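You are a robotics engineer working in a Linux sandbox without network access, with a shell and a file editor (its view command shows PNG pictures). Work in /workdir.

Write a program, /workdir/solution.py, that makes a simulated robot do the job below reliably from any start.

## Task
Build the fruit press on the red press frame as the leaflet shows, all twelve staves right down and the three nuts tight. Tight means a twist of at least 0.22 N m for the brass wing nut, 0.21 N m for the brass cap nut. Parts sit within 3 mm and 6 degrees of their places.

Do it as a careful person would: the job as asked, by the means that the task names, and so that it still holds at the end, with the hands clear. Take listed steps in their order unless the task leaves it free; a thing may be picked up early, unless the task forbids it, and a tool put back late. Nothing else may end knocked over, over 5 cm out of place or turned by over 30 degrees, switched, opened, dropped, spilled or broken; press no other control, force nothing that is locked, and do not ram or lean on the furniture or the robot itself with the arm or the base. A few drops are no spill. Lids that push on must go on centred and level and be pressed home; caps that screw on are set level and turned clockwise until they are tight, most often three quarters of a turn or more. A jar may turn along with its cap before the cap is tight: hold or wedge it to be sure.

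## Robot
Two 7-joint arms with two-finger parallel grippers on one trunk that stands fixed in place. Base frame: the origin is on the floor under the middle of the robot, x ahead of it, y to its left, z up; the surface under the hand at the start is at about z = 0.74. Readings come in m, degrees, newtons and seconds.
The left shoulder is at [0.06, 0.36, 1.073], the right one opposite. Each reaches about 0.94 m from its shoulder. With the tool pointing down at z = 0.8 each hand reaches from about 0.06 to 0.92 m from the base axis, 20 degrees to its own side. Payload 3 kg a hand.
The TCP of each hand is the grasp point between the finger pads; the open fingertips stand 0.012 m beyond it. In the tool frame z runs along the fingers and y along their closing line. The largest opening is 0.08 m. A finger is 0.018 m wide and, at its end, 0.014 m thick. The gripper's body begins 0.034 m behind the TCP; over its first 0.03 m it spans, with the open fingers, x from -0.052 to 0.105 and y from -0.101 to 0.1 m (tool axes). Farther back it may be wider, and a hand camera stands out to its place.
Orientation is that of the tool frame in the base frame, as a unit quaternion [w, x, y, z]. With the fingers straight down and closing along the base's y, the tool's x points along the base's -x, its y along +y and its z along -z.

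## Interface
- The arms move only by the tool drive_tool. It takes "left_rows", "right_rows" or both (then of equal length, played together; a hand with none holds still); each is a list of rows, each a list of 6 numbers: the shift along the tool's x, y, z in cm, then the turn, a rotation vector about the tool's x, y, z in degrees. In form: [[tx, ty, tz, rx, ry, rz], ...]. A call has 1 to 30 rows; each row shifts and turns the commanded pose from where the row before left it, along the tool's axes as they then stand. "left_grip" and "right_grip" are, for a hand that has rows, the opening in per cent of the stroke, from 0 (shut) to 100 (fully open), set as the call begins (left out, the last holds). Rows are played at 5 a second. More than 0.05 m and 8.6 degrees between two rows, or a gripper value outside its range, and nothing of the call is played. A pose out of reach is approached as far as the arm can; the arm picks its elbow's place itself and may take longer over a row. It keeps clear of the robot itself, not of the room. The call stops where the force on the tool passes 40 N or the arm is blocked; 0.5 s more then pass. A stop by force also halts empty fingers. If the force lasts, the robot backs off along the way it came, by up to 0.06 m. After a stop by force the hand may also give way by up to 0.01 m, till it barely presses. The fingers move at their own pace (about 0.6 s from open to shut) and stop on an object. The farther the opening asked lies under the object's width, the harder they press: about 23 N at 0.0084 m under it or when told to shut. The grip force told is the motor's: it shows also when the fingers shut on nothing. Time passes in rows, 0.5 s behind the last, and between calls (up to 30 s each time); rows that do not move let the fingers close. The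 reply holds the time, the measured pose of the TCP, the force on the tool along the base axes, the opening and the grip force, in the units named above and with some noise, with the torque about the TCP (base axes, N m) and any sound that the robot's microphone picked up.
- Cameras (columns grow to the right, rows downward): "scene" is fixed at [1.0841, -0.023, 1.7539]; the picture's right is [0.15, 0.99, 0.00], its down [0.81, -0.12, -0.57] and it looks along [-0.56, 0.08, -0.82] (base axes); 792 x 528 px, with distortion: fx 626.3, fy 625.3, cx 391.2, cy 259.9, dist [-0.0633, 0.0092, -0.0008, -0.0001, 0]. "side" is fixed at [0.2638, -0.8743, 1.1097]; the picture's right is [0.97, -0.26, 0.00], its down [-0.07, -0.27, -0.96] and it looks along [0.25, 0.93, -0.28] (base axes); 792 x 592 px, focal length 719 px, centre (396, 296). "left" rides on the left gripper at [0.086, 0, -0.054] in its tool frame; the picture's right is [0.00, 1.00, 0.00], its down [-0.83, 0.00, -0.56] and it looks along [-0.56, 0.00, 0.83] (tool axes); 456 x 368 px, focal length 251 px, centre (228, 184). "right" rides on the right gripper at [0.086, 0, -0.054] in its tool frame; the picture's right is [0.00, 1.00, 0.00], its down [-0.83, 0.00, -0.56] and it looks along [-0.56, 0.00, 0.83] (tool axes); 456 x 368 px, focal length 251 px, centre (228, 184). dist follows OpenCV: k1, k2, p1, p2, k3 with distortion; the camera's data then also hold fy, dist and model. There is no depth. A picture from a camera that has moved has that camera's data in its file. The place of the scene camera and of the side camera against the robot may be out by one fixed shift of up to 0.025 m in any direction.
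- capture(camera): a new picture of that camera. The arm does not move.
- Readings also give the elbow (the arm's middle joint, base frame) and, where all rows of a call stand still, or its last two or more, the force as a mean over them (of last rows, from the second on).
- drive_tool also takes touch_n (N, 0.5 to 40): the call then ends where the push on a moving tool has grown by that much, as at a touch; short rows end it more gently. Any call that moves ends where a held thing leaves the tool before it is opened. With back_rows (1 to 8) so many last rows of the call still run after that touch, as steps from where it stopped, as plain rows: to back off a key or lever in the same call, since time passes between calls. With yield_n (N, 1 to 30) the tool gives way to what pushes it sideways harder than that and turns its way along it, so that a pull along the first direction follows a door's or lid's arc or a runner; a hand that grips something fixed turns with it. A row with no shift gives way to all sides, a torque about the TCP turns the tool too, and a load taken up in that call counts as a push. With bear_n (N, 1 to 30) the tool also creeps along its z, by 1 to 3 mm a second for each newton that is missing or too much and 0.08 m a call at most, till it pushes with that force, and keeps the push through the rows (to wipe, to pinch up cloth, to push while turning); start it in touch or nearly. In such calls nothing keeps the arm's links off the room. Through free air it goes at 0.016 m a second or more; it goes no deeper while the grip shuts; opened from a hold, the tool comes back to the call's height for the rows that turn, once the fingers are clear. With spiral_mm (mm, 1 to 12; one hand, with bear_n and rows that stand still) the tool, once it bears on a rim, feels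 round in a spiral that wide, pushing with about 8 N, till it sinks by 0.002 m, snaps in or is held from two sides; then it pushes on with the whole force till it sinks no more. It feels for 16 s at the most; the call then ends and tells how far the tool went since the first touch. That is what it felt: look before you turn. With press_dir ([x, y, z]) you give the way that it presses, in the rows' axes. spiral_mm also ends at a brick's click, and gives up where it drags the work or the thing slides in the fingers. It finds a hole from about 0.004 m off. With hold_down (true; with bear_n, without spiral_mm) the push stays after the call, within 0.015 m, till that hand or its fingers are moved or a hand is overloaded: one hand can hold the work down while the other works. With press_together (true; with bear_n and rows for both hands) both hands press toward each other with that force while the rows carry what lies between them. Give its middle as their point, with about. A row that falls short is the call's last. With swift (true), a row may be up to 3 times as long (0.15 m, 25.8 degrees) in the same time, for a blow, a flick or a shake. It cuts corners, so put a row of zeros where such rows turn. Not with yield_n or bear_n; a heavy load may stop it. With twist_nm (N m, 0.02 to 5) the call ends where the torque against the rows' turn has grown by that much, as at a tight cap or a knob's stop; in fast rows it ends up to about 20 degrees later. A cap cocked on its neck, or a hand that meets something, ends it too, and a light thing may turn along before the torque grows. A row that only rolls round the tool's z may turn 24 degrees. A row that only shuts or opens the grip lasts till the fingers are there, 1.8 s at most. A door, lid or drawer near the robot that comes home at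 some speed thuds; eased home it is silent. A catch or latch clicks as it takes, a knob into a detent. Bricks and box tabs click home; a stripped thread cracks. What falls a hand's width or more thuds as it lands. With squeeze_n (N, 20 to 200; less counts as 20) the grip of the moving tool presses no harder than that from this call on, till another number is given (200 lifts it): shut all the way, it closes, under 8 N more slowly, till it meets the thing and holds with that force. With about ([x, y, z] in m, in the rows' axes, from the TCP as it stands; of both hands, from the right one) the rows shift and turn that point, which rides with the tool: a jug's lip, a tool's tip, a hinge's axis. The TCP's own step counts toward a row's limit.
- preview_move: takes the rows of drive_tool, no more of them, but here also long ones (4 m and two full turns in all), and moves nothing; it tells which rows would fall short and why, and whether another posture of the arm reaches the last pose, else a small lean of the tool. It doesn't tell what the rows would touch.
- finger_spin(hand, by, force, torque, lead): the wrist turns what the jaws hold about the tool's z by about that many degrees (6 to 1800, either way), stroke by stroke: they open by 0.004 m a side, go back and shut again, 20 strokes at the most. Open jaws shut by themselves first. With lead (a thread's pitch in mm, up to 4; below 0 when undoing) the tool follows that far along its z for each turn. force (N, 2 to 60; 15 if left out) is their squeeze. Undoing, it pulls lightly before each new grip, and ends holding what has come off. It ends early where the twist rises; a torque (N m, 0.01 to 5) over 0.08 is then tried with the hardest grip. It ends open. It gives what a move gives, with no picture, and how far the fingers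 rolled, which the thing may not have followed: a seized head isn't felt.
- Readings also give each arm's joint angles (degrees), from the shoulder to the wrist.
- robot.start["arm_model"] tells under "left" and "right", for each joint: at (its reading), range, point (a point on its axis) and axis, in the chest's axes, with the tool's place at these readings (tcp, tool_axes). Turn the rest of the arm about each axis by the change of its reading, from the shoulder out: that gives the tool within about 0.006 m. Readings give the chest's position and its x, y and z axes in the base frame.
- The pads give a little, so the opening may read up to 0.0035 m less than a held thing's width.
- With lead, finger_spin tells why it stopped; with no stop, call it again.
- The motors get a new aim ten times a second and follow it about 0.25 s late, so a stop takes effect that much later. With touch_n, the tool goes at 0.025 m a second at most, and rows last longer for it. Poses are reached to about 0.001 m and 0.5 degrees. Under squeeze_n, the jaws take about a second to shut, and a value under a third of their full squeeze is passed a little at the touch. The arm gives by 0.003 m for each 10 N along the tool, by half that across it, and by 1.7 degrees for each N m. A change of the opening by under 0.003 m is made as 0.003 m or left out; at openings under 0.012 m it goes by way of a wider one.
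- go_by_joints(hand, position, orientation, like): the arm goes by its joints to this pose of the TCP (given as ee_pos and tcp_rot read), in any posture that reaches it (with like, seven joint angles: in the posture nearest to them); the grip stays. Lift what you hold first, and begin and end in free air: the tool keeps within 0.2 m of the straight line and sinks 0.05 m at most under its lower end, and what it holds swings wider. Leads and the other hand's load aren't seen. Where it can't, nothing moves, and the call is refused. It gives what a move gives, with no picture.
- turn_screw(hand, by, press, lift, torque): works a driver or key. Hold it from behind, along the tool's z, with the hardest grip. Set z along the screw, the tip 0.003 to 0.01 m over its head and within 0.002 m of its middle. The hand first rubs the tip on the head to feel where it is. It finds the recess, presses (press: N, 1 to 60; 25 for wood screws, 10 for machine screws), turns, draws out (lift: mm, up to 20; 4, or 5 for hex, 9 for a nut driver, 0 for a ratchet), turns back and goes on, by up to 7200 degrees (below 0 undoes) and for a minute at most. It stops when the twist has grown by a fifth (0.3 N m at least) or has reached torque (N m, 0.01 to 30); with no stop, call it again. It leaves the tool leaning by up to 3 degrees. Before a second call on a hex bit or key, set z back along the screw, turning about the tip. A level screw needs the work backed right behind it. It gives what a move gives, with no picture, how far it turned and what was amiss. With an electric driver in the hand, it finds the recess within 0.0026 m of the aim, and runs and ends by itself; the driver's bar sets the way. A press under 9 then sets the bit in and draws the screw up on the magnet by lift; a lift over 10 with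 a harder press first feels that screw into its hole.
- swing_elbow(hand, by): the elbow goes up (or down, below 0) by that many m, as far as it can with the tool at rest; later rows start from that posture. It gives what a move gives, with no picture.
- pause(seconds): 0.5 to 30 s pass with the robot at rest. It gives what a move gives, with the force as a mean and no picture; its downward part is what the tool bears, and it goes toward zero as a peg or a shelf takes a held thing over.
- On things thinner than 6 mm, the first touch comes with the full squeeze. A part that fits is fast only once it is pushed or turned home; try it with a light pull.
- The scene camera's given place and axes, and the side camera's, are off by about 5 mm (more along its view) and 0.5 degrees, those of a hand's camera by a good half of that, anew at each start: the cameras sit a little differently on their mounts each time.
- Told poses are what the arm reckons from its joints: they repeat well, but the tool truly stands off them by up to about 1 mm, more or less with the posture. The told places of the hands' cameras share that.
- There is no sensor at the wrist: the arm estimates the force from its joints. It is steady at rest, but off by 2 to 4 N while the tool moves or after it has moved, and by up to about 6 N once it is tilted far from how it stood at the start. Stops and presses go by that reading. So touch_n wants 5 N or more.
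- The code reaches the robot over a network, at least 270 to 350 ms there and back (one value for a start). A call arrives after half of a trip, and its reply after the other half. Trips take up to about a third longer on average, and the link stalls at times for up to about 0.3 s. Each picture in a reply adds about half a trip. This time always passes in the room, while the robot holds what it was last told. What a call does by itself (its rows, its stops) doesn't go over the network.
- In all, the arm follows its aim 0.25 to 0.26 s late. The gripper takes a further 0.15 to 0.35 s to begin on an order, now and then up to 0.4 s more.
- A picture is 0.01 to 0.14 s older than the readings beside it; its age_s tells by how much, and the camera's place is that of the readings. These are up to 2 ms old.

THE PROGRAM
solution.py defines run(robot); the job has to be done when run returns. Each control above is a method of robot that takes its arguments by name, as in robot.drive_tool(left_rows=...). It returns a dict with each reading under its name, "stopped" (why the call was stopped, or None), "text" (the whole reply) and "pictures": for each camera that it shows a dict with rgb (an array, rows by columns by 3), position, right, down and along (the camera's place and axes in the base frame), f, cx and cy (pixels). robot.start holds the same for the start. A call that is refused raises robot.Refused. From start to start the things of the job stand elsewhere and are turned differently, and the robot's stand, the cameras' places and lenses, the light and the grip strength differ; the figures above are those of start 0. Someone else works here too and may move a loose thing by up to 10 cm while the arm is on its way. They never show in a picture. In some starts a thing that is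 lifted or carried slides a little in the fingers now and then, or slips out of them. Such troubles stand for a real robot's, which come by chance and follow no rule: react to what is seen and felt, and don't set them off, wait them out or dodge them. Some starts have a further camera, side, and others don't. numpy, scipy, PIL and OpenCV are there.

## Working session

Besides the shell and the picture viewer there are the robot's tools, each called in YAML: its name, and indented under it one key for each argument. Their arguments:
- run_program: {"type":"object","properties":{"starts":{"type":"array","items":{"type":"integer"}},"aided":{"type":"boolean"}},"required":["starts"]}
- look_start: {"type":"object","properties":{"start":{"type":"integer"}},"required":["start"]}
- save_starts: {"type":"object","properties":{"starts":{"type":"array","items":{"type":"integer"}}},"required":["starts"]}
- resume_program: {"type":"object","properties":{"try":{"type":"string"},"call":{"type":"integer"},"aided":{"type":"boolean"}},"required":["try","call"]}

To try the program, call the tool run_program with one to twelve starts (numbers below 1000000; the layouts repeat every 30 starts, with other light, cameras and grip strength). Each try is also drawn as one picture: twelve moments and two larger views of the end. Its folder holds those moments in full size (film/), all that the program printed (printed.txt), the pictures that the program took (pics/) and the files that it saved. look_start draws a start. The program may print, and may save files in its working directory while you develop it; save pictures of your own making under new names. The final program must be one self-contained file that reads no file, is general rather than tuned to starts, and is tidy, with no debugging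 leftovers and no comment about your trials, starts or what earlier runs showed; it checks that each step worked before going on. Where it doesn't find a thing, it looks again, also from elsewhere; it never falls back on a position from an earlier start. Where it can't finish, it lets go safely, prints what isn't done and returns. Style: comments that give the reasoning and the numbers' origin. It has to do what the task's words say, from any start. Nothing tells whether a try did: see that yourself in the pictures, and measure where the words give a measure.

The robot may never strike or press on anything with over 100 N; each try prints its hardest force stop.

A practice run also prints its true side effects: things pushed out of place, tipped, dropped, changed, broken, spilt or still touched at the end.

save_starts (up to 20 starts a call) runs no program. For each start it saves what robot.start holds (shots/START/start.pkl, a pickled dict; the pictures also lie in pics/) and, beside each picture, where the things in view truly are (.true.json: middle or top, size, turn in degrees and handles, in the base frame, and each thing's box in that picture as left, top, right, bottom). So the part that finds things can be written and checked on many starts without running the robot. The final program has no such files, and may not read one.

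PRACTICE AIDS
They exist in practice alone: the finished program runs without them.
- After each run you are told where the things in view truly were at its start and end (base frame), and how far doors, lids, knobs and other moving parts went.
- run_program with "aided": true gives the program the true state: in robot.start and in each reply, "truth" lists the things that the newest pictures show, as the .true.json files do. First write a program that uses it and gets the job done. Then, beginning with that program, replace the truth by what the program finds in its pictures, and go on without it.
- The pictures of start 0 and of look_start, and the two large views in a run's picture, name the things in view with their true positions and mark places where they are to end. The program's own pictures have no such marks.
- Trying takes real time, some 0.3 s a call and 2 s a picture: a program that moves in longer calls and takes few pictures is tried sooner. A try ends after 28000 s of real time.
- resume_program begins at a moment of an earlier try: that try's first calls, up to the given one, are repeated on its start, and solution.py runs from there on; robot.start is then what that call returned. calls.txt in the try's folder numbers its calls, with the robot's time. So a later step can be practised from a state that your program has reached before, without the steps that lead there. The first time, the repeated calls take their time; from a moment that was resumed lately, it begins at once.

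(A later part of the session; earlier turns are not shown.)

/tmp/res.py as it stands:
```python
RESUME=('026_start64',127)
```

```bash
cd /workdir; cat src/f_*.py
```

```text
# --------------------------------------------------------------------------
# Where each part belongs, and the ways to hold it.
# --------------------------------------------------------------------------

HOVER = 0.05    # from this far back, the hand's camera has a grip's place in its middle


@dataclasses.dataclass
class Grip:
    """A way to hold a part: the tool's pose in the part's frame, the part's
    width there, the opening to come with, and a price (0 for the best way)."""
    pose: np.ndarray
    width: float
    opening: float
    price: float = 0.0
    slant: bool = False     # the hand comes in along its fingers, not from above
    rough: bool = False     # the part may turn as the fingers shut
    out: np.ndarray = None  # the shift that frees the part, if it can't leave as the hand came

    def back(self, tool):
        return -tool[:3, 2] if self.slant or abs(tool[2, 1]) > 0.1 else Z

    def fits(self, gap):
        """The pads give by up to 3.5 mm."""
        return gap > 1.5 * MM if self.rough else -4 * MM < gap - self.width < 2 * MM


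def grips_from_above(x, z, yaws, width, opening, about=0.0, price=0.0, lean=0.0):
    """Grips at (x, 0, z) mm of a part, turned by about round its z. At yaw 0 the
    fingers close along y; a lean above 0 is away from the camera."""
    return [Grip(turn(Z * about) @ hand_pose((x * MM, 0, z * MM), yaw, -lean), width * MM, opening * MM, price)
            for yaw in yaws]


def finger_drop(lean):
    """How far (mm) the fingers' lowest corner is under the TCP."""
    return FINGERTIP * np.cos(np.radians(lean)) + 9 * abs(np.sin(np.radians(lean)))


@dataclasses.dataclass
class Part:
    """A kind of part: its seats on the frame, the turn after which it sits the same,
    how far (mm) over its seat it first meets something, and its grips when upright."""
    seats: list
    period: int
    entry: float
    grips: list


def on_posts(z):
    return [at_mm(0, side * POST_Y, z) for side in (1, -1)]


HEAD_SEAT = POST_SHOULDER - BAR_FOOT
PARTS = {
    # Held across the double wall of the top hoop, at one of the slots.
    "cage": Part([at_mm(z=TRAY_FLOOR) @ turn(Z * 90)], 180, PIN_TOP - TRAY_FLOOR,
                 [grip for k in range(12)
                  for grip in grips_from_above(SLOT_RADIUS, CAGE_TOP - 8, (90, -90), 15, 36, 15 + 30 * k)]),
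    "stave": Part([turn(Z * (15 + 30 * k)) @ at_mm(SLOT_RADIUS, 0, TRAY_FLOOR) for k in range(12)], 180, CAGE_TOP,
                  [grip for lean in (0, 20, -20) for grip in grips_from_above(
                      0, STAVE_LENGTH - 9, (90, -90), 10, 26, price=abs(lean) / 30, lean=lean)]),
    # By the spindle's square, best closing along the bar: the camera then sees both holes.
    "head": Part([at_mm(z=HEAD_SEAT) @ turn(Z * 90)], 180, POST_TOP - POST_SHOULDER,
                 grips_from_above(0, SQUARE_FOOT + FINGERTIP, (90, -90), 10, 34)
                 + grips_from_above(0, SQUARE_FOOT + FINGERTIP, (0, 180), 10, 34, price=1.0)),
    # The small parts are held with the fingertips just over whatever they rest on.
    "collar": Part(on_posts(HEAD_SEAT + BAR_TOP), 15, POST_TOP - HEAD_SEAT - BAR_TOP,
                   grips_from_above(0, FINGERTIP + 1, range(0, 360, 15), 24, 36)),
    "wing nut": Part(on_posts(HEAD_SEAT + BAR_TOP + COLLAR_TOP), 30, POST_TOP - HEAD_SEAT - BAR_TOP - COLLAR_TOP,
                     grips_from_above(0, FINGERTIP + 2, (0, 180), 17, 30)),
    # Across the hub's corners, between the arms; close to the robot the hand has to lean.
    "handle": Part([at_mm(z=HEAD_SEAT + SQUARE_FOOT)], 90, SPINDLE_TOP - SQUARE_FOOT,
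                   [grip for lean in (0, 15, -15) for grip in grips_from_above(
                       0, finger_drop(lean) + 1, (45, 135, 225, 315), 39.6, 56, price=abs(lean) / 30, lean=lean)]),
    "cap nut": Part([at_mm(z=HEAD_SEAT + SQUARE_FOOT + HANDLE_TOP)], 36, SPINDLE_TOP - SQUARE_FOOT - HANDLE_TOP,
                    grips_from_above(0, CAP_TOP - 3, range(0, 360, 36), 27.5, 42)),
}
SMALL = ("collar", "wing nut", "cap nut")


def grip_on_wing_tips(lean, camera):
    """For a wing nut on its side, whose y is up. The hand leans toward the nut's
    top, with its camera on that side (1) or on the other one (-1). The fingers'
    lowest corner all but touches the table, and the tips come as far inside both
    of its edges as that allows."""
    cos, sin = np.cos(np.radians(lean)), np.sin(np.radians(lean))
    along, under = -(cos * Y + sin * Z), cos * Z - sin * Y
    inside = (HUB_RADIUS - 0.3) / (cos + sin)
    place = WING_TIP_Z * Z - (FINGERTIP - inside) * along - (9 - inside) * under
    return Grip(from_axes(camera * under, np.cross(along, camera * under), along, place * MM), 0.0412, 0.054)


# At the table the hand can lean 20 degrees toward its camera and 48 away from it.
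# Swung from one to the other, it raises a lying wing nut by 68 degrees. Let go on
# its foot's rim, the nut drops the last 22 by itself: it would tip back from 42.
RAISING_GRIPS = [grip_on_wing_tips(20, 1), grip_on_wing_tips(48, -1)]

# Where a large part can be pinched when it has fallen: the place, the line along which the
# fingers shut, and the width. A rod is given by its own line instead, and pinched across it.
FLATS = {"stave": [(Z * z, line, width) for z in (12, 35, 60, 85, 108) for line, width in ((X, 10), (Y, 26))],
         "cage": [(point + Z * z, unit(point), 15) for point in ring(SLOT_RADIUS, 0, 12, 15) for z in (7, 79)]}
RODS = {"handle": [(line * far + Z * 6, line, 12.4) for line in (X, -X, Y, -Y) for far in (30, 45)],
        "head": [(Z * z, Z, 14) for z in (95, 112)]}


def pinches(thing):
    """Grips on a large part as it lies, at any lean that keeps the hand off the part. The
    place is in the pads' middle, or else 4 mm from the fingers' lowest corner."""
    matrix, grips = thing.pose[:3, :3], []
    places = [(point, matrix @ line, width) for point, line, width in FLATS.get(thing.kind, [])]
    places += [(point, np.cross(matrix @ line, Z), width) for point, line, width in RODS.get(thing.kind, [])]
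    for (point, line, width), side, lean, shallow in itertools.product(
            places, (1, -1), (0, 20, -20, 36, -36, 44, -44, 50, -50, 56, -56), (False, True)):
        if norm(line) < 0.2 or abs(line[2]) > 0.7:
            continue
        line = side * unit(line)
        down = unit(line[2] * line - Z)
        sink = at_mm(z=4 - finger_drop(lean)) @ turn(Y * lean) if shallow else turn(Y * lean) @ at_mm(z=-3)
        tool = from_axes(np.cross(line, down), line, down, apply(thing.pose, point * MM)) @ sink
        opening = (width + 16) * MM
        hand = apply(tool, np.vstack([hand_skin(1), finger_skin(round(opening, 3))]))
        if clearance(hand, 0.0, [thing], 3 * MM) > 2 * MM:
            price = 0.2 + 0.15 * shallow + abs(lean) / 300 + abs(line[2]) / 2
            grips.append(Grip(inv(thing.pose) @ tool, width * MM, opening, price, True))
    return grips


@functools.lru_cache(maxsize=8)
def rough_grips(kind, up):
    """Every other way, aslant or by the pads' corners, to get hold of a small part whose
    own direction up points upward: those where the pads meet its widest spot squarely."""
    rest = np.eye(4)
    rest[:3, :3] = Rotation.align_vectors([Z], [up])[0].as_matrix()
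    outline = apply(rest, np.vstack([SHAPES[kind].points, SHAPES[kind].corners()]))
    under = np.r_[(outline.min(axis=0) + outline.max(axis=0))[:2] / 2, outline[:, 2].min()]
    rest, outline, grips = shift(*-under) @ rest, outline - under, []
    for yaw, lean, rise, ahead in itertools.product(range(0, 360, 10), (0, -10, 10, -20, 20, 34, 48), (1, 5, 12),
                                                    (0, -4, 4, -8, 8, -12, 12, -17, 17)):
        tool = turn(Z * yaw) @ hand_pose((ahead * MM, 0, (finger_drop(lean) + rise) * MM), 0, -lean)
        x, y, z = apply(inv(tool), outline).T / MM
        depth = np.minimum(8.7 - np.abs(x), np.minimum(11.0 - z, z + 5.5))      # inside the pads' outline
        near = depth > -3
        if not near.any():
            continue
        ends = [near & (y > y[near].max() - 0.25), near & (y < y[near].min() + 0.25)]
        margin, width = min(depth[end].max() for end in ends), np.ptp(y[near])
        skew = max(max(values[a].min() - values[b].max() for a, b in (ends, ends[::-1])) for values in (x, z))
        if margin > 1.2 and skew < 0.25 * width and width > 3:
            pose = inv(rest) @ tool @ at_mm(y=(y.min() + y.max()) / 2)
            price = float(0.3 + 0.8 * ramp(margin, 4, 1) + abs(lean) / 200 + ramp(skew, 0, 0.5 * width))
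            grips += [Grip(pose, width * MM, (np.ptp(y) + 6) * MM, price + 0.1 * slant, slant, True)
                      for slant in ((False, True) if lean > 10 else (False,))]
    return grips


def fingertips_on(thing):
    """The ways to bring the shut fingers' tips to 2 mm over a part's top, or anywhere along a stave."""
    skin, grips = thing.skin, []
    points = apply(thing.pose, np.outer((8, 34, 60, 86, 112), Z * MM)) if thing.kind == "stave" else [thing.middle]
    for point, yaw, lean in itertools.product(points, range(0, 360, 30), (0, 20, -20, 34, 48)):
        apart = np.linalg.norm((skin - point)[:, :2], axis=1)
        top = skin[apart < apart.min() + 0.012, 2].max()
        tool = hand_pose((*point[:2], top + (finger_drop(lean) + 2) * MM), yaw, -lean)
        grips.append(Grip(inv(thing.pose) @ tool, 0.0, 0.0, abs(lean) / 200 + 3 * norm(point - thing.middle), lean > 20))
    return grips


def all_grips(thing):
    """Every way to get hold of a part as it lies."""
    grips = RAISING_GRIPS if thing.on_its_side else PARTS[thing.kind].grips
    return grips + (rough_grips(thing.kind, tuple(np.round(thing.pose[2, :3], 2))) if thing.kind in SMALL else pinches(thing))


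@functools.cache
def hand_drops():
    """For each lean of the hand: the lean, the way up in the tool's frame, and how high the TCP
    has to be so that the fingers clear the table by 1 mm and the rest of the hand by 4."""
    leans = np.arange(-54, 55, 2)
    ups = np.array([hand_pose(Z, 0, -lean)[2, :3] for lean in leans])
    return leans, ups, np.maximum((finger_drop(leans) + 1) * MM, 4 * MM - (hand_skin(1) @ ups.T).min(axis=0))


def landing(kind, hold):
    """How a part in the hand is best put on the table at the origin: the price of what then
    remains to be done (0 once it will stand, 1 for each further swing), and its pose.
    A stave stands only if it is plumb; the other parts right themselves from 22 degrees."""
    leans, ups, drops = hand_drops()
    heights = apply(hold, shape_skin(SHAPES[kind])) @ ups.T
    aloft = np.maximum(0, drops + heights.min(axis=0))
    tilts = np.degrees(np.arccos(np.clip(ups @ hold[:3, 2], -1, 1)))
    tilts = np.minimum(tilts, 180 - tilts) if kind in REVERSIBLE else tilts
    prices = np.where(tilts < (3 if kind == "stave" else 23), tilts / (130 if kind in SMALL else 30),
                      0.8 + (tilts > 115) + np.abs(tilts - 90) / 150 + np.ptp(heights, axis=0) / 0.3 * (kind == "cage"))
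    best = np.argmin(prices + np.abs(leans) / 110 * (prices < 0.8) + np.abs(leans) / 300 * (prices >= 0.8)
                     + aloft / 0.01 + 9 * (aloft > 0.005))
    pose = hand_pose(Z, 0, -leans[best]) @ hold
    if tilts[best] < 3:
        up = np.sign(pose[2, 2]) * pose[:3, 2]
        pose = turn(np.degrees(np.cross(up, Z))) @ pose
    put = Thing(kind, pose)
    return prices[best] + aloft[best] / 0.01, shift(*-put.middle[:2], aloft[best] - put.skin[:, 2].min()) @ pose
```

```bash
cd /workdir; cat src/g_*.py
```

```text
# --------------------------------------------------------------------------
# Taking a part up, setting it down and fitting it in.
# --------------------------------------------------------------------------

DEAR = 1.0      # a grip of this price comes within 3 mm of something, or near a joint's end


@dataclasses.dataclass
class Plan:
    arm: Arm
    grip: Grip
    goal: np.ndarray
    first: float        # the price of taking the part
    total: float        # and of putting it at its goal as well


class Hands(Bench):
    def __init__(self, robot):
        super().__init__(robot)
        self.trying = []        # the tool's pose in the grip that is being tried
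        self.missed = []        # and in those that ended in trouble

    # ---- planning

    def price(self, arm, pose, gap, things, back=Z, out=None):
        """What a pose of the hand costs, come to along back and from high above, and left by
        the shift out: 0 if it is easy, 1 or so near a joint's end or an obstacle, or infinite."""
        skin = apply(pose, np.vstack([arm.skin, finger_skin(round(gap, 3))]))
        # A few of the hand's points rule most poses out at little cost.
        if pose[2, 2] > -0.45 or skin[:, 2].min() < self.table - MM or any(
                clearance(skin[::every], 0.0, things, MM) < 0.5 * MM for every in (11, 1)):
            return np.inf
        start = arm.natural(pose)
        if start is None:
            return np.inf
        across = ramp(arm.sign * (self.frame.pose[1, 3] - pose[1, 3]), 0.05, 0.35)
        tried = sum(norm(place_of(pose) - place_of(other)) < 0.02 and norm(rotvec_of(inv(pose) @ other)) < 20
                    for other in self.missed)
        price = 0.6 * (across + tried) + (0.2 * abs(start[6] - arm.limits[6].mean()) + 0.4 * abs(start[4])) / 180
        # Each way is traced up to the height at which a stave passes over the posts.
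        room, slack = 0.008, arm.slack(start)
        highs = np.arange(0.04, max(0.05, self.table + 0.33 - pose[2, 3]), 0.04)
        for way in [HOVER * back] + ([] if out is None else [out]):
            joints = start
            for move in [way * share for share in np.linspace(0, 1, int(norm(way) / 0.015) + 2)] + [way + high * Z for high in highs]:
                station = shift(*move) @ pose
                joints = arm.solve(station, joints, 8)
                slack = min(slack, arm.slack(joints) + 4)
                if slack < 6:
                    return np.inf
                room = clearance(*arm.balls(station, joints, gap, False), things, room)
                if room < 0.5 * MM:
                    return np.inf
        return float(price + ramp(slack, 25, 6) + 2 * ramp(room, 0.008, 0.0) ** 2)

    def passes(self, thing, things, *ways, give=MM):
        """Whether a thing can be shifted by these ways in turn without running into the others."""
        skin = thing.skin
        least = min(clearance(skin, 0.0, things, 2 * MM), 2 * MM) - give
        for way in ways:
            if clearance(np.vstack(np.linspace(skin, skin + way, int(norm(way) / 0.005) + 2)), 0.0, things, 2 * MM) < least:
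                return False
            skin = skin + way
        return True

    def ways_out(self, thing, things):
        """The shortest few shifts that free a part, if it can't be lifted straight up."""
        if thing.kind == "stave" and tilt_of(thing.pose) < 40:      # it stands, or leans in a slot
            return [0.04 * thing.pose[:3, 2]] * (tilt_of(thing.pose) > 3)
        if self.passes(thing, things, 0.2 * Z):
            return []
        ways = (way for far in (10, 20, 40, 70, 100) for rise in (3, far) for way in ring(far, rise) * MM)
        return list(itertools.islice((way for way in ways if self.passes(thing, things, way, 0.2 * Z)), 3))

    def reaches(self, thing, grips, things):
        """Yields (price, arm, grip) for the grips that an arm can get to, the cheap ones
        first. Dear grips are only worked out when the cheaper ones are used up."""
        waiting = []
        for grip in sorted(grips, key=lambda grip: grip.price):
            while waiting and waiting[0][0] < grip.price + 0.3:
                yield waiting.pop(0)
            tool = thing.pose @ grip.pose
            for arm in self.arms:
                price = grip.price + self.price(arm, tool, grip.opening, things, grip.back(tool), grip.out)
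                if price < np.inf:
                    waiting.append((price + 0.15 * (arm is not self.active), arm, grip))
            waiting.sort(key=lambda pick: pick[0])
        yield from waiting

    def picks(self, thing, grips, things):
        """The same for taking a thing up. Failing a way out it is just pulled, and may work itself free."""
        if ways := self.ways_out(thing, things):
            grips = ([dataclasses.replace(grip, out=way) for grip in grips for way in ways]
                     + [dataclasses.replace(grip, price=grip.price + 2 * DEAR) for grip in grips])
        return self.reaches(thing, grips, things)

    def effort(self, thing, things):
        """The price of taking a thing from among these things, in whatever way."""
        return next(self.picks(thing, all_grips(thing), things), [np.inf])[0]

    def plan(self, thing, grips, goals_for):
        """A cheap choice of arm, grip and goal, or None. goals_for(grip) gives poses with their prices."""
        things, known, best = self.others(thing), {}, None
        for first, arm, grip in self.picks(thing, grips, things):
            if (best and (first > best.total or len(known) > 120)) or len(known) > 1500:
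                break
            for goal, extra in goals_for(grip):
                tool = goal @ grip.pose
                key = arm.side, grip.slant, tuple(np.round(tool, 3).ravel())
                if key not in known:
                    known[key] = self.price(arm, tool, grip.width + 0.01, things, grip.back(tool), HOVER * Z if grip.slant else None)
                if first + known[key] + extra < (best.total if best else np.inf):
                    best = Plan(arm, grip, goal, first, first + known[key] + extra)
        return best

    def free_spots(self, thing):
        """Bare places beyond the racks, two on each side, from which an arm can take
        the thing to its seat. The table's edge is 0.25 m before the frame."""
        able = [arm for arm in self.arms if arm.stretch(place_of(thing.seat)) < REACH]
        radius, spots = thing.radius, []
        for side in (1, -1):
            rated = []
            for x, y in itertools.product(np.arange(-0.17, 0.14, 0.05), (0.33, 0.38, 0.43, 0.48, 0.53)):
                place = apply(self.frame.pose, (x, side * y, 0))
                room = clearance(np.array([place + 0.005 * Z]), 0.0, self.others(thing), radius + 0.09)
                # An arm is most at ease 0.45 m from its shoulder.
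                strain = min((abs(arm.stretch(place) - 0.45) for arm in able), default=1.0)
                if (room > radius + 0.01 and x - radius > -0.22 and strain < REACH - 0.47
                        and (norm(place - thing.middle) > 0.06 or not thing.upright)):
                    rated.append((0.3 * strain - room + 0.1 * y, place))
            spots += [place for _, place in sorted(rated, key=lambda item: item[0])[:2]]
        return spots

    def plan_setting_out(self, thing):
        """A plan that puts a part on a bare place, where it is easily taken again,
        and swings it toward upright on the way."""
        spots, others = self.free_spots(thing), self.others(thing)
        now = 0.8 * (not thing.upright) + (tilt_of(thing.pose) > 115)
        grips = []
        for grip in all_grips(thing):
            # A rough grip makes an unsure swing, and mere moves, one after another, lead nowhere.
            left = landing(thing.kind, inv(grip.pose))[0]
            doubt = 0.3 * grip.rough if left < now else 0.7 * thing.moves
            grips.append(dataclasses.replace(grip, price=grip.price + left + doubt))

        @functools.cache
        def next_swing(k, heading):
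            """A part put on its side is taken again by a hand that leans over its top."""
            if thing.kind == "wing nut":
                tool = flat(*spots[k], heading + 90) @ WING_NUT_LYING @ RAISING_GRIPS[1].pose
            else:
                tool = hand_pose(spots[k] + 0.04 * Z, heading, -48)
            return min(2.0, *(self.price(arm, tool, 0.054, others) for arm in self.arms))

        def goals_for(grip):
            left, pose = landing(thing.kind, inv(grip.pose))
            for k, yaw in itertools.product(range(len(spots)), range(0, 360, 45)):
                goal = flat(*spots[k], yaw) @ pose
                heading = 15 * round(np.degrees(np.arctan2(goal[1, 2], goal[0, 2])) / 15)
                yield goal, (left >= 0.8 and next_swing(k, heading)) + 0.3 * norm(spots[k] - thing.middle)

        return self.plan(thing, grips, goals_for)

    def plan_dragging(self, thing):
        """A plan that slides a part along under the shut fingers' tips, to where it has more room."""
        things, ways = self.others(thing), []

        def room(way):
            over = thing.middle + way + np.outer((0.0, 0.04, 0.08, 0.14, 0.2), Z)
            return np.mean([clearance(point[None], 0.0, things, 0.13) for point in over])

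        for along in ring(0.02, 0, 24):
            free = itertools.takewhile(lambda way: (thing.middle + way)[0] > self.frame.pose[0, 3] - 0.19
                                       and self.passes(thing, things, way, give=4 * MM), np.outer(range(1, 8), along))
            gains = [(room(way) - room(0 * way) - 0.07 * norm(way), way) for way in free]
            ways += [(gain, way) for gain, way in gains if 0.004 < gain >= max(gains, key=lambda item: item[0])[0]
                     or 0.004 < gain and abs(norm(way) - 0.04) < MM]
        stances = (grip for *_, grip in self.reaches(thing, fingertips_on(thing), things))
        grips = [dataclasses.replace(grip, price=grip.price + 3 - 40 * gain, out=way)
                 for grip in itertools.islice(stances, 16) for gain, way in ways]
        for price, arm, grip in self.reaches(thing, grips, things):
            return Plan(arm, grip, shift(*grip.out) @ thing.pose, price, price)
        return None

    # ---- taking

    def take(self, thing):
        """Gets a part into a hand, held so that it can go to its seat; gives the plan. A part
        that lies badly is first set out, and one that can't be gripped is first dragged."""
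        part = PARTS[thing.kind]
        goals = [(thing.seat @ turn(Z * yaw), 0.0) for yaw in range(0, 360, part.period)]
        for _ in range(12):
            plan = self.plan(thing, part.grips, lambda grip: goals)
            if plan and plan.first < (DEAR if thing.kind in SMALL or not thing.upright else 3 * DEAR):
                detour = None
            else:
                detour = self.plan_setting_out(thing)
            if plan and not (detour and detour.first + 0.3 < plan.first):
                if self.pick(thing, plan):
                    return plan
            elif not (detour and detour.first < 3.5 * DEAR) and (slide := self.plan_dragging(thing)):
                self.drag(thing, slide)
            elif detour:
                self.set_out(thing, detour)
            else:
                raise Stuck(f"no hand can take the {thing.kind} to its seat")
        raise Trouble(f"the {thing.kind} could not be got ready")

    def approach(self, thing, plan):
        """Looks from close by, then brings the fingers to the thing; False if it is not
        where the plan had it, so that a new plan is needed."""
        arm, grip = plan.arm, plan.grip
        planned = thing.pose @ grip.pose
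        self.trying = [planned]
        say('pick' if grip.opening else 'drag', thing.kind, arm.side, f'{plan.first:.2f}/{plan.total:.2f} rough {grip.rough} slant {grip.slant} lean {180 - tilt_of(planned):.0f} yaw {yaw_of(planned @ FINGERS_DOWN):.0f} -> {yaw_of(plan.goal @ grip.pose @ FINGERS_DOWN):.0f} tilt {tilt_of(thing.pose):.0f} -> {tilt_of(plan.goal):.0f}', '' if grip.out is None else grip.out / MM)  #DEV
        self.travel(arm, shift(*grip.back(planned) * HOVER) @ planned, grip.opening)
        view = arm.look()
        if view.share(thing, self.others(thing)) > 0.3 and not self.spot(thing, [view], 0.15):
            self.search(thing)
            return False
        tool = thing.pose @ grip.pose
        moved, back = inv(planned) @ tool, grip.back(tool)
        if (norm(place_of(moved)) > 0.006 or norm(rotvec_of(moved)) > 8
                or self.price(arm, tool, grip.opening, self.others(thing), back, grip.out) > plan.first + DEAR):
            return False
        arm.follow(between(arm.pose, shift(*back * 0.03) @ tool, 0.01, 4.0), rest=1)
        arm.follow(between(arm.pose, tool, 0.005), touch_n=TOUCH)
        if norm(place_of(inv(arm.pose) @ tool)) > 0.002:
            say('missed', place_of(inv(arm.pose) @ tool) / MM, arm.force, arm.stopped)  #DEV
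            arm.slide(back * HOVER, 0.012)
            raise Trouble(f"the fingers met something on their way to the {thing.kind}")
        return True

    def pick(self, thing, plan):
        """Grips a thing and lifts it; False if a new plan is needed."""
        if not self.approach(thing, plan):
            return False
        arm, grip = plan.arm, plan.grip
        miss, back = place_of(inv(arm.pose) @ thing.pose @ grip.pose), grip.back(arm.pose)
        arm.set_grip(0.0)
        say('grasp', miss / MM, 'gap', arm.gap, f'of {grip.width:.4f}', arm.force, arm.reply[arm.side + '_grasp_force'])  #DEV
        if not grip.fits(arm.gap):
            arm.set_grip(grip.opening)
            arm.slide(back * HOVER, 0.012)
            raise Trouble(f"the {thing.kind} could not be gripped")
        # The shutting fingers have centred the part between them.
        arm.load, arm.hold, arm.held_gap = thing, shift(miss[0], 0, miss[2]) @ inv(grip.pose), arm.gap
        thing.home = thing.pose
        if grip.out is not None:
            arm.slide(grip.out, 0.006, rest=1)
        else:
            arm.slide(back * (HOVER if grip.slant else 0.03), 0.012, rest=0)
        return True

    def drag(self, thing, plan):
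        """The pads have more friction on a part than the table has, if not by much: it may lag."""
        if not self.approach(thing, plan):
            return
        arm = plan.arm
        bearing = {"bear_n": 10, "press_dir": (-arm.pose[2, :3]).tolist()}
        arm.drive([STILL] * 5, **bearing)
        arm.slide(plan.grip.out, 0.005, rest=1, **bearing)
        say('dragged', (place_of(arm.pose) - place_of(plan.goal @ plan.grip.pose)) / MM, arm.force, arm.stopped)  #DEV
        arm.slide(HOVER * Z, 0.012)
        self.missed += self.trying
        thing.pose = plan.goal
        if not self.spot(thing, [arm.look()], 0.1):
            self.search(thing)

    def check_hold(self, arm, view):
        """Measures how the load sits in the fingers, and tells how far that has
        changed. It can slide along the pads and turn between them, but hardly
        move in other ways."""
        thing, camera, fingers = arm.load, inv(arm.mount), view.blockers([])

        def fitted(hold):
            fit = Fit([(view, thing.shape, lambda x: camera @ nudge(x) @ hold, fingers)],
                      (2.0, 0.7, 1.0, 1.5, 3.0, 2.0), (4, 3, 2, 1.5))
            return fit.match, nudge(fit.x) @ hold

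        match, hold = fitted(arm.hold)
        first = match  #DEV
        offsets, tried = lattice(0.012, 0, 0.015, step=0.7 * MM), []
        for pitch in sorted({*range(-30, 31, 3), *range(-9, 10)}):
            turned = turn(Y * pitch) @ hold
            total, count = view.scan(thing.shape, camera @ turned, offsets @ camera[:3, :3].T, fingers)
            tried.append((total.max() / (count + 10), shift(*offsets[total.argmax()]) @ turned))
        slid = max((fitted(start) for _, start in sorted(tried, key=lambda item: -item[0])[:4]), key=lambda item: item[0])
        if slid[0] > match + 0.05:
            match, hold = slid
        change = hold @ inv(arm.hold)
        say('hold', thing.kind, mmdeg(change), f'match {first:.2f} {match:.2f} gap {arm.gap}')  #DEV
        arm.hold, thing.pose = hold, arm.pose @ hold
        return norm(place_of(change)) + norm(rotvec_of(change)) * MM

    # ---- putting down

    def release(self, arm, clearance_each_side=0.006, back=Z):
        arm.load = None
        arm.set_grip(min(STROKE, arm.gap + 2 * clearance_each_side))
        arm.slide(HOVER * back, 0.015)

    def set_down(self, arm, goal, back=Z):
        """Lets the load go at a pose on the table or in a rack."""
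        thing, tool = arm.load, goal @ inv(arm.hold)
        self.travel(arm, lifted(tool, HOVER))
        arm.follow(between(arm.pose, lifted(tool, 0.02), 0.01) + between(lifted(tool, 0.02), lifted(tool, 0.5 * MM), 0.004), touch_n=TOUCH)
        say('set down', mmdeg(inv(tool) @ arm.pose)[:3], arm.force, arm.stopped)  #DEV
        if arm.pose[2, 3] - tool[2, 3] > 0.012:
            raise Trouble(f"something is in the way of the {thing.kind}")
        self.release(arm, 0.009, back)

    def set_out(self, thing, plan):
        """Takes a part to its bare place. There a look shows how it sits in the fingers by now."""
        if not self.pick(thing, plan):
            return
        arm, grip = plan.arm, plan.grip
        spot = plan.goal @ inv(landing(thing.kind, inv(grip.pose))[1])
        self.travel(arm, lifted(plan.goal @ grip.pose, HOVER))
        self.check_hold(arm, arm.look())
        left, pose = landing(thing.kind, arm.hold)
        say('landing', round(left, 2), f'tilt {tilt_of(pose):.0f} lean {180 - tilt_of(pose @ inv(arm.hold)):.0f}')  #DEV
        self.set_down(arm, spot @ pose, grip.back(spot @ pose @ inv(arm.hold)))
        thing.moves += 1
        self.adopt(thing, thing)
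        if left < 0.8:
            thing.pose = flat(*thing.pose[:2, 3], self.table, yaw_of(thing.pose))
        if not self.spot(thing, [arm.look()], 0.08):
            self.search(thing)

    # ---- fitting in

    def aim(self, view, thing):
        """Where the thing's seat is in the picture that also shows the thing: the
        errors of camera and arm are then the same for both, and drop out."""
        guide = {"cage": self.frame, "head": self.frame, "stave": self.all_of("cage")[0]}.get(thing.kind)
        hiding = self.others(guide)
        if guide is None:
            guide = Thing("stud", lifted(thing.seat, PARTS[thing.kind].entry * MM))
            hiding = [other for other in hiding if other.kind not in ("frame", "head")]
        fit = Fit([(view, guide.shape, lambda x: inv(view.camera) @ at_mm(*x) @ guide.pose, view.blockers(hiding))],
                  (1.5, 1.5, 0.4))
        say('aim', fit.x, fit.doubt, round(fit.match, 2), fit.count)  #DEV
        return at_mm(*fit.x[:2]) if fit.match > 0.4 and fit.count > 15 else np.eye(4)

    def lower(self, arm, goal):
        """Lowers the load till it bears on something; tells how far over goal that is.
        A stop comes 0.25 s late, so it goes slowly where it may meet something, and it
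        aims 10 mm too deep, since the arm gives before it feels the touch."""
        height, entry, rows = (arm.load.pose[2, 3] - goal[2, 3]) / MM, PARTS[arm.load.kind].entry, []
        while height > -10:
            step = 5.0 if 8 < height < entry - 4 else 1.8
            rows.append([*(arm.pose[2, :3] * -step / 10), 0, 0, 0])
            height -= step
        arm.drive(rows + [STILL], touch_n=TOUCH)
        say('lowered', mmdeg(inv(goal) @ arm.load.pose), arm.force, arm.stopped)  #DEV
        return arm.load.pose[2, 3] - goal[2, 3]

    def fit_in(self, arm, goal, proud=0.0):
        """Brings the load over goal and lowers it till it stands proud of that by
        no more than given. Gives the goal as the arm has found it."""
        thing = arm.load
        entry = PARTS[thing.kind].entry * MM
        # From 25 mm over the entry the camera sees in under the load. A stave waits
        # 15 mm further out, where its foot shows against the tray, not against wood.
        aside = 0.015 * unit((place_of(goal) - place_of(self.frame.pose))[:2]) if thing.kind == "stave" else (0, 0)
        for tries in range(5):
            self.travel(arm, shift(*aside, entry + 0.025) @ goal @ inv(arm.hold))
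            view = arm.look()
            if self.check_hold(arm, view) > 0.008:
                continue
            found = self.aim(view, thing) @ goal
            tool = found @ inv(arm.hold)
            arm.follow(between(arm.pose, lifted(tool, entry + 0.02), 0.008, 2.0)
                       + between(lifted(tool, entry + 0.02), lifted(tool, entry + 0.005), 0.008))
            short = self.lower(arm, lifted(found, proud))
            if short > 0.0025 and tries:
                arm.drive([STILL] * 3, bear_n=8, spiral_mm=3)
                say('spiral', mmdeg(inv(found) @ thing.pose), arm.stopped)  #DEV
                short = self.lower(arm, lifted(found, proud))
            # It may seem too deep if it has been pushed up between the fingers.
            if -0.008 < short < 0.0025:
                return found
            arm.slide((found[2, 3] + entry + 0.025 - thing.pose[2, 3]) * Z, 0.008)
        raise Trouble(f"the {thing.kind} does not go into its place")

    def let_go(self):
        """After trouble: a loose load goes back where it came from, or failing that
        straight down, and the hand rises clear."""
        arm = self.active
        if arm is None:
            return
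        if arm.load and arm.load.state == "loose":
            thing = arm.load
            try:
                self.set_down(arm, thing.home)
                thing.pose = thing.home
            except Trouble:
                if arm.load:
                    arm.slide((self.table - thing.skin[:, 2].min()) * Z, 0.005, touch_n=TOUCH)
                    thing.state = "lost"
        self.release(arm)
```

```bash
cd /workdir; cat src/h_*.py; cat dev/harness.py dev/build.sh dev/res.sh
```

```text
# --------------------------------------------------------------------------
# The leaflet's steps.
# --------------------------------------------------------------------------

# All three threads have a lead of 1.25 mm, and a nut takes hold 7.7 mm over its seat.
LEAD, NUT_RISE = 1.25 * MM / 360, 7.7 * MM
SEATING = NUT_RISE / LEAD       # degrees from there to the seat
TIGHT = {"wing nut": 0.22, "cap nut": 0.21}
TWIST_NOISE = 0.085             # N m: the arm's estimate scatters by this from move to move
# A weak grip slips round the smooth cap nut at about the mark. Under that twist the nut
# creeps on, 0.4 degrees a second for each N m, and holds 0.025 N m more for each degree:
# so it gains a hundredth in each step, as a step lasts a good second.
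CREEP = 0.01


class Press(Hands):
    def build(self):
        if not self.attempt(self.survey):
            return
        self.give_seats()
        for later, kinds in ((("cage", "stave"), ("cage", "stave")),
                             (("head",), ("head", "collar", "wing nut", "handle", "cap nut"))):
            self.attempt(self.clear_away, later)
            for kind in kinds:
                # A part that can't be got at now may be once its like are out of the way.
                waiting = self.all_of(kind)
                for _ in range(2):
                    waiting = [thing for thing in waiting
                               if not self.attempt(self.screw_on if kind in TIGHT else self.put_in, thing)]
                if waiting:
                    return

    def attempt(self, step, *arguments):
        """Does a step, and tells whether it got done. After trouble it lets
        go, looks round and begins the step anew, unless it is stuck again."""
        patience = 8
        while patience > 0:
            try:
                step(*arguments)
                save(self)  #DEV
                return True
            except Trouble as trouble:
                print(f"Trouble: {trouble}.")
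                say('TROUBLE', str(trouble)[:200])  #DEV
                save(self)  #DEV
                patience -= 4 if isinstance(trouble, Stuck) else 1
            self.missed += self.trying
            self.trying = []
            with contextlib.suppress(Trouble):
                self.let_go()
            with contextlib.suppress(Trouble):
                if self.frame:
                    self.review()
            save(self)  #DEV
        return False

    def give_seats(self):
        """Like parts share out their seats so that the ways are short, and within one arm's reach."""
        def way(start, end):
            stretch = min(max(arm.stretch(start), arm.stretch(end)) for arm in self.arms)
            return norm(end - start) ** 2 + 100 * max(0.0, stretch - REACH + 0.05) ** 2

        for kind, part in PARTS.items():
            things, seats = self.all_of(kind), [self.frame.pose @ seat for seat in part.seats]
            ways = [[way(thing.middle, place_of(seat)) for seat in seats] for thing in things]
            for k, seat in zip(*optimize.linear_sum_assignment(ways)):
                things[k].seat = seats[seat]

    def clear_away(self, kinds):
        """Sets out the small parts that will be hard to get at once these kinds are built in."""
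        for thing in [thing for kind in SMALL for thing in self.all_of(kind, "loose")]:
            for _ in range(4):
                later = self.effort(thing, [Thing(other.kind, other.seat) if other.kind in kinds else other
                                            for other in self.others(thing)])
                plan = later > DEAR and self.effort(thing, self.others(thing)) < later - 0.2 and self.plan_setting_out(thing)
                say('clear?', thing.kind, f'later {later:.2f}', plan and round(plan.first, 2))  #DEV
                if not plan:
                    break
                self.set_out(thing, plan)

    def inspect(self, arm, thing, poses, state):
        """Looks whether a thing that was let go is at one of the poses, within the
        3 mm that the job allows; if not, it counts as lost."""
        view, others = arm.look(), self.others(thing)
        seen = match_edges(thing.kind, [view], others, poses, 0.004, 2)
        off = norm(place_of(seen.pose) - place_of(poses[0]))
        say('inspect', thing.kind, mmdeg(inv(poses[0]) @ seen.pose), f'e{seen.edges:.2f} c{seen.colour:.2f}')  #DEV
        if seen.rating < RATING_FOUND or off > 0.003:
            thing.state = "lost"
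            raise Trouble(f"the {thing.kind} is not in its place")
        thing.pose, thing.state = flat(*place_of(poses[0]), yaw_of(seen.pose)), state

    def fell_in(self, thing):
        """Whether a part turns out to be in a free seat of its kind; if so, it keeps that one."""
        for other in self.all_of(thing.kind, "loose"):
            off = inv(other.seat) @ thing.pose
            if norm(place_of(off)) < 0.003 and tilt_of(off) < 5 and abs(wrap(yaw_of(off), PARTS[thing.kind].period)) < 8:
                thing.seat, other.seat, thing.state = other.seat, thing.seat, "built in"
                return True
        return False

    def put_in(self, thing):
        if thing.state == "lost":
            self.search(thing)
        if self.fell_in(thing):
            return
        plan = self.take(thing)
        self.fit_in(plan.arm, plan.goal)
        self.release(plan.arm)
        self.inspect(plan.arm, thing, [plan.goal], "built in")

    # ---- the nuts

    def screw_on(self, nut):
        if nut.state == "lost":
            self.search(nut)
        if nut.arm and norm(place_of(nut.pose) - place_of(self.nut_pose(nut, 0))) < 0.005:
            nut.state = "started"
        if nut.state == "loose":
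            self.start_nut(nut)
        self.tighten(nut)

    def start_nut(self, nut):
        """Sets a nut on its stud and turns it under light pressure till it holds."""
        plan = self.take(nut)
        arm, goal = plan.arm, plan.goal
        for _ in range(3):
            # The wrist winds back beforehand, so that the first stroke is a long one.
            self.travel(arm, lifted(goal @ inv(arm.hold), PARTS[nut.kind].entry * MM + 0.025))
            goal = goal @ turn(Z * -arm.roll(10 - arm.roll_room(-1)))
            seat = self.fit_in(arm, goal, NUT_RISE)
            turned = arm.roll(min(235.0, arm.roll_room()), 8.5, bear_n=5)
            # A light pull: a nut that has taken hold keeps the hand from rising.
            low = arm.pose[2, 3]
            arm.slide(0.007 * Z, 0.001, touch_n=7)
            risen = arm.pose[2, 3] - low
            say('started', nut.kind, f'turned {turned:.0f} z {(low - seat[2, 3] + arm.hold[2, 3] * -1) / MM:.2f} risen {risen / MM:.2f}', arm.force, arm.stopped)  #DEV
            if arm.stopped and risen < 0.004:
                nut.state, nut.seat, nut.arm, nut.turned, nut.twists = "started", seat, arm, turned, []
                self.release(arm, 0.02)
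                return
        raise Trouble(f"the {nut.kind} does not take its thread")

    def nut_pose(self, nut, yaw):
        return flat(*place_of(nut.seat), yaw) @ shift(z=max(0.0, NUT_RISE - nut.turned * LEAD))

    def grip_nut(self, arm, nut):
        """Shuts the fingers on a nut, with the TCP put back on the stud's axis first."""
        grip = PARTS[nut.kind].grips[0]
        nut.pose = self.nut_pose(nut, yaw_of(arm.pose @ FINGERS_DOWN))
        arm.follow(between(arm.pose, nut.pose @ grip.pose, 0.005), touch_n=TOUCH if arm.pose[2, 3] > nut.pose[2, 3] + 0.03 else None)
        arm.set_grip(0.0)
        if not grip.fits(arm.gap):
            raise Trouble(f"the {nut.kind} could not be gripped on its stud")

    def tighten(self, nut):
        """Runs a nut down in long strokes, then in short steps till the twist is
        surely over what is asked."""
        arm, grip = nut.arm, PARTS[nut.kind].grips[0]
        period, wide = (180, 0.056) if nut.kind == "wing nut" else (36, 0.04)
        self.travel(arm, lifted(self.nut_pose(nut, yaw_of(arm.pose @ FINGERS_DOWN)) @ grip.pose, HOVER), wide)
        yaws = yaw_of(arm.pose @ FINGERS_DOWN) + np.arange(-period / 2, period / 2, 9)
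        self.inspect(arm, nut, [self.nut_pose(nut, yaw) for yaw in yaws], "started")
        arm.roll(-wrap(yaw_of(nut.pose) - yaw_of(arm.pose @ FINGERS_DOWN), period))
        self.grip_nut(arm, nut)
        while not self.is_tight(nut):
            if len(nut.twists) > 400:
                raise Trouble(f"the {nut.kind} does not get tight")
            if arm.roll_room() < 10:
                arm.set_grip(wide)
                arm.roll(-(arm.roll_room(-1) // period) * period, 24.0)
                self.grip_nut(arm, nut)
            far = SEATING - 220 - nut.turned
            early = bool(nut.twists) and nut.twists[-1][1] > 0.45
            if far < 10 or early:
                nut.turned += arm.roll(6.0, rest=0)
            else:
                nut.turned += arm.roll(min(far, arm.roll_room()), twist_nm=0.6)
            nut.twists.append((nut.turned, arm.torque[2]))
            say(f'turn {nut.turned:.0f} T {arm.torque[2]:.2f} F', arm.force, arm.gap, arm.stopped)  #DEV
            if abs(nut.turned - SEATING + 220) < 5: save(self)  #DEV
        self.release(arm, 0.012)
        yaws = yaw_of(arm.pose @ FINGERS_DOWN) + np.arange(-period / 2, period / 2, 9)
        self.inspect(arm, nut, [self.nut_pose(nut, yaw) for yaw in yaws], "built in")

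    def is_tight(self, nut):
        """Whether the last readings of the twist, less those of the nut running free
        and less three times their scatter, make 1.4 times the mark."""
        free = [twist for turned, twist in nut.twists[:-1] if turned < SEATING - 80]
        if len(free) < 3:
            return False
        counts = np.arange(1, len(nut.twists) + 1)
        means = np.cumsum([twist for _, twist in nut.twists[::-1]]) / counts - np.mean(free)
        sure = means - 3 * TWIST_NOISE * np.sqrt(1 / counts + 1 / len(free))
        return bool((sure * (1 + CREEP * counts) > 1.4 * TIGHT[nut.kind]).any())


def run(robot):
    press = Press(robot)
    press = begin(robot, Press)  #DEV
    press.build()
    for arm in press.arms:
        with contextlib.suppress(Trouble):
            press.park(arm)
    left = [thing.kind for thing in press.things if thing.state not in ("fixed", "built in")]
    if left or len(press.all_of("cap nut", "built in")) < 1:
        print("Not done:", ", ".join(left) or "the whole press")
    else:
        print("The press is built.")


# ---------------- dev harness ----------------
import pickle, os, time as _time
np.set_printoptions(precision=2, suppress=True, linewidth=200)
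RESUME=None
class Proxy:
    def __init__(s, robot, start, n=0): s.r=robot; s.start=start; s.Refused=robot.Refused; s.n=n; s.t=0; s.shop=None; s.log=open('log.txt','w')
    def __getattr__(s, name):
        f=getattr(s.r,name)
        def g(**k):
            s.n+=1; r=f(**k); s.t=r.get('time',s.t)
            kk={a:(len(b) if a.endswith('rows') else b) for a,b in k.items()}
            side='left' if 'left_rows' in k or 'left' in(k.get('hand'),k.get('camera')) else 'right'
            print(s.n,s.t,name,kk,r.get(side+'_ee_pos'),'gap',r.get(side+'_finger_gap'),'F',r.get(side+'_force'),'T',r.get(side+'_ft_torque'),r.get('stopped'),'|',[l for l in r['text'].split('\n') if not l.startswith(('left','right','chest','time','stopped','taken'))],file=s.log,flush=True)
            if name=='capture' and s.shop:
                a=s.shop.arms[side=='right']
                pickle.dump(dict(side=side,tool=a.pose,gap=a.gap,mount=a.mount,hold=a.hold,load=s.shop.things.index(a.load) if a.load else None,things=[(t.kind,t.pose,t.state) for t in s.shop.things],pic=r['pictures'][side]),open(f'view{s.n:04d}.pkl','wb'))
            return r
        return g
SAY=open('say.txt','w')
def say(*a): print(f'[{PX.n} {PX.t:.0f}s]',*[x[x.find(':')+2:][17:50] if isinstance(x,str) and x.startswith('stopped') else ' '.join(str(np.round(x,1)).split()) if isinstance(x,np.ndarray) else x for x in a],flush=True,file=SAY)
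def mmdeg(T): return np.r_[place_of(T)/MM,rotvec_of(T)]
def save(shop):
    idx=lambda t: None if t is None else shop.things.index(t)
    pickle.dump(dict(start={k:v for k,v in PX.start.items() if k!='pictures'},things=[{k:v and v.side if k=='arm' else v for k,v in t.__dict__.items() if k!='shape'} for t in shop.things],frame=idx(shop.frame),table=shop.table,active=shop.active and shop.active.side,
        arms=[(a.mount,a.hold,idx(a.load),{k:v for k,v in a.reply.items() if k!='pictures'}) for a in shop.arms]),open(f'state{PX.n:04d}.pkl','wb'))
def begin(robot, cls, resume=None):
    global PX
    resume=resume or (RESUME if robot.start['time']>1 else None)
    if resume:
        class cls(cls):
            def attempt(s,f,*a):
                if f.__name__=='survey' or (a and getattr(a[0],'state','')=='built in') or (f.__name__=='clear_away' and not s.all_of(a[0][-1],'loose')): return True
                return super().attempt(f,*a)
            def give_seats(s): pass
    if not resume:
        PX=Proxy(robot,robot.start); shop=PX.shop=cls(PX); return shop
    d=pickle.load(open(f'/workdir/runs/{resume[0]}/state{resume[1]:04d}.pkl','rb'))
    PX=Proxy(robot,d['start'],resume[1]); shop=PX.shop=cls(PX); shop.things=[]
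    for t in d['things']:
        o=Thing(t['kind'],t['pose']); t.pop('rating',0); o.__dict__.update(t); shop.things.append(o); o.arm=shop.arms[t['arm']=='right'] if t.get('arm') else None
    shop.frame=shop.things[d['frame']]; shop.table=d['table']; shop.active=shop.arms[d['active']=='right']
    for a,(m,h,l,r) in zip(shop.arms,d['arms']):
        a.mount,a.hold,a.load=m,h,None if l is None else shop.things[l]; a.read(r)
    return shop
def steps(s,*fs):
    import traceback
    try:
        for f in fs: f();save(s);say('done',f.__name__)
    except Exception:
        say(traceback.format_exc());save(s);print('FAILED',traceback.format_exc().splitlines()[-1])
cd /workdir; cat src/[a-z]_*.py "$@" > solution.py
# res.sh run call [extra.py]: dev build that resumes from a saved state
cd /workdir; r=$(basename $(ls -d runs/$1* | head -1)); echo "RESUME=('$r',$2)" > /tmp/res.py; sh dev/build.sh dev/harness.py /tmp/res.py $3; ls runs/$r/state$(printf %04d $2).pkl
```

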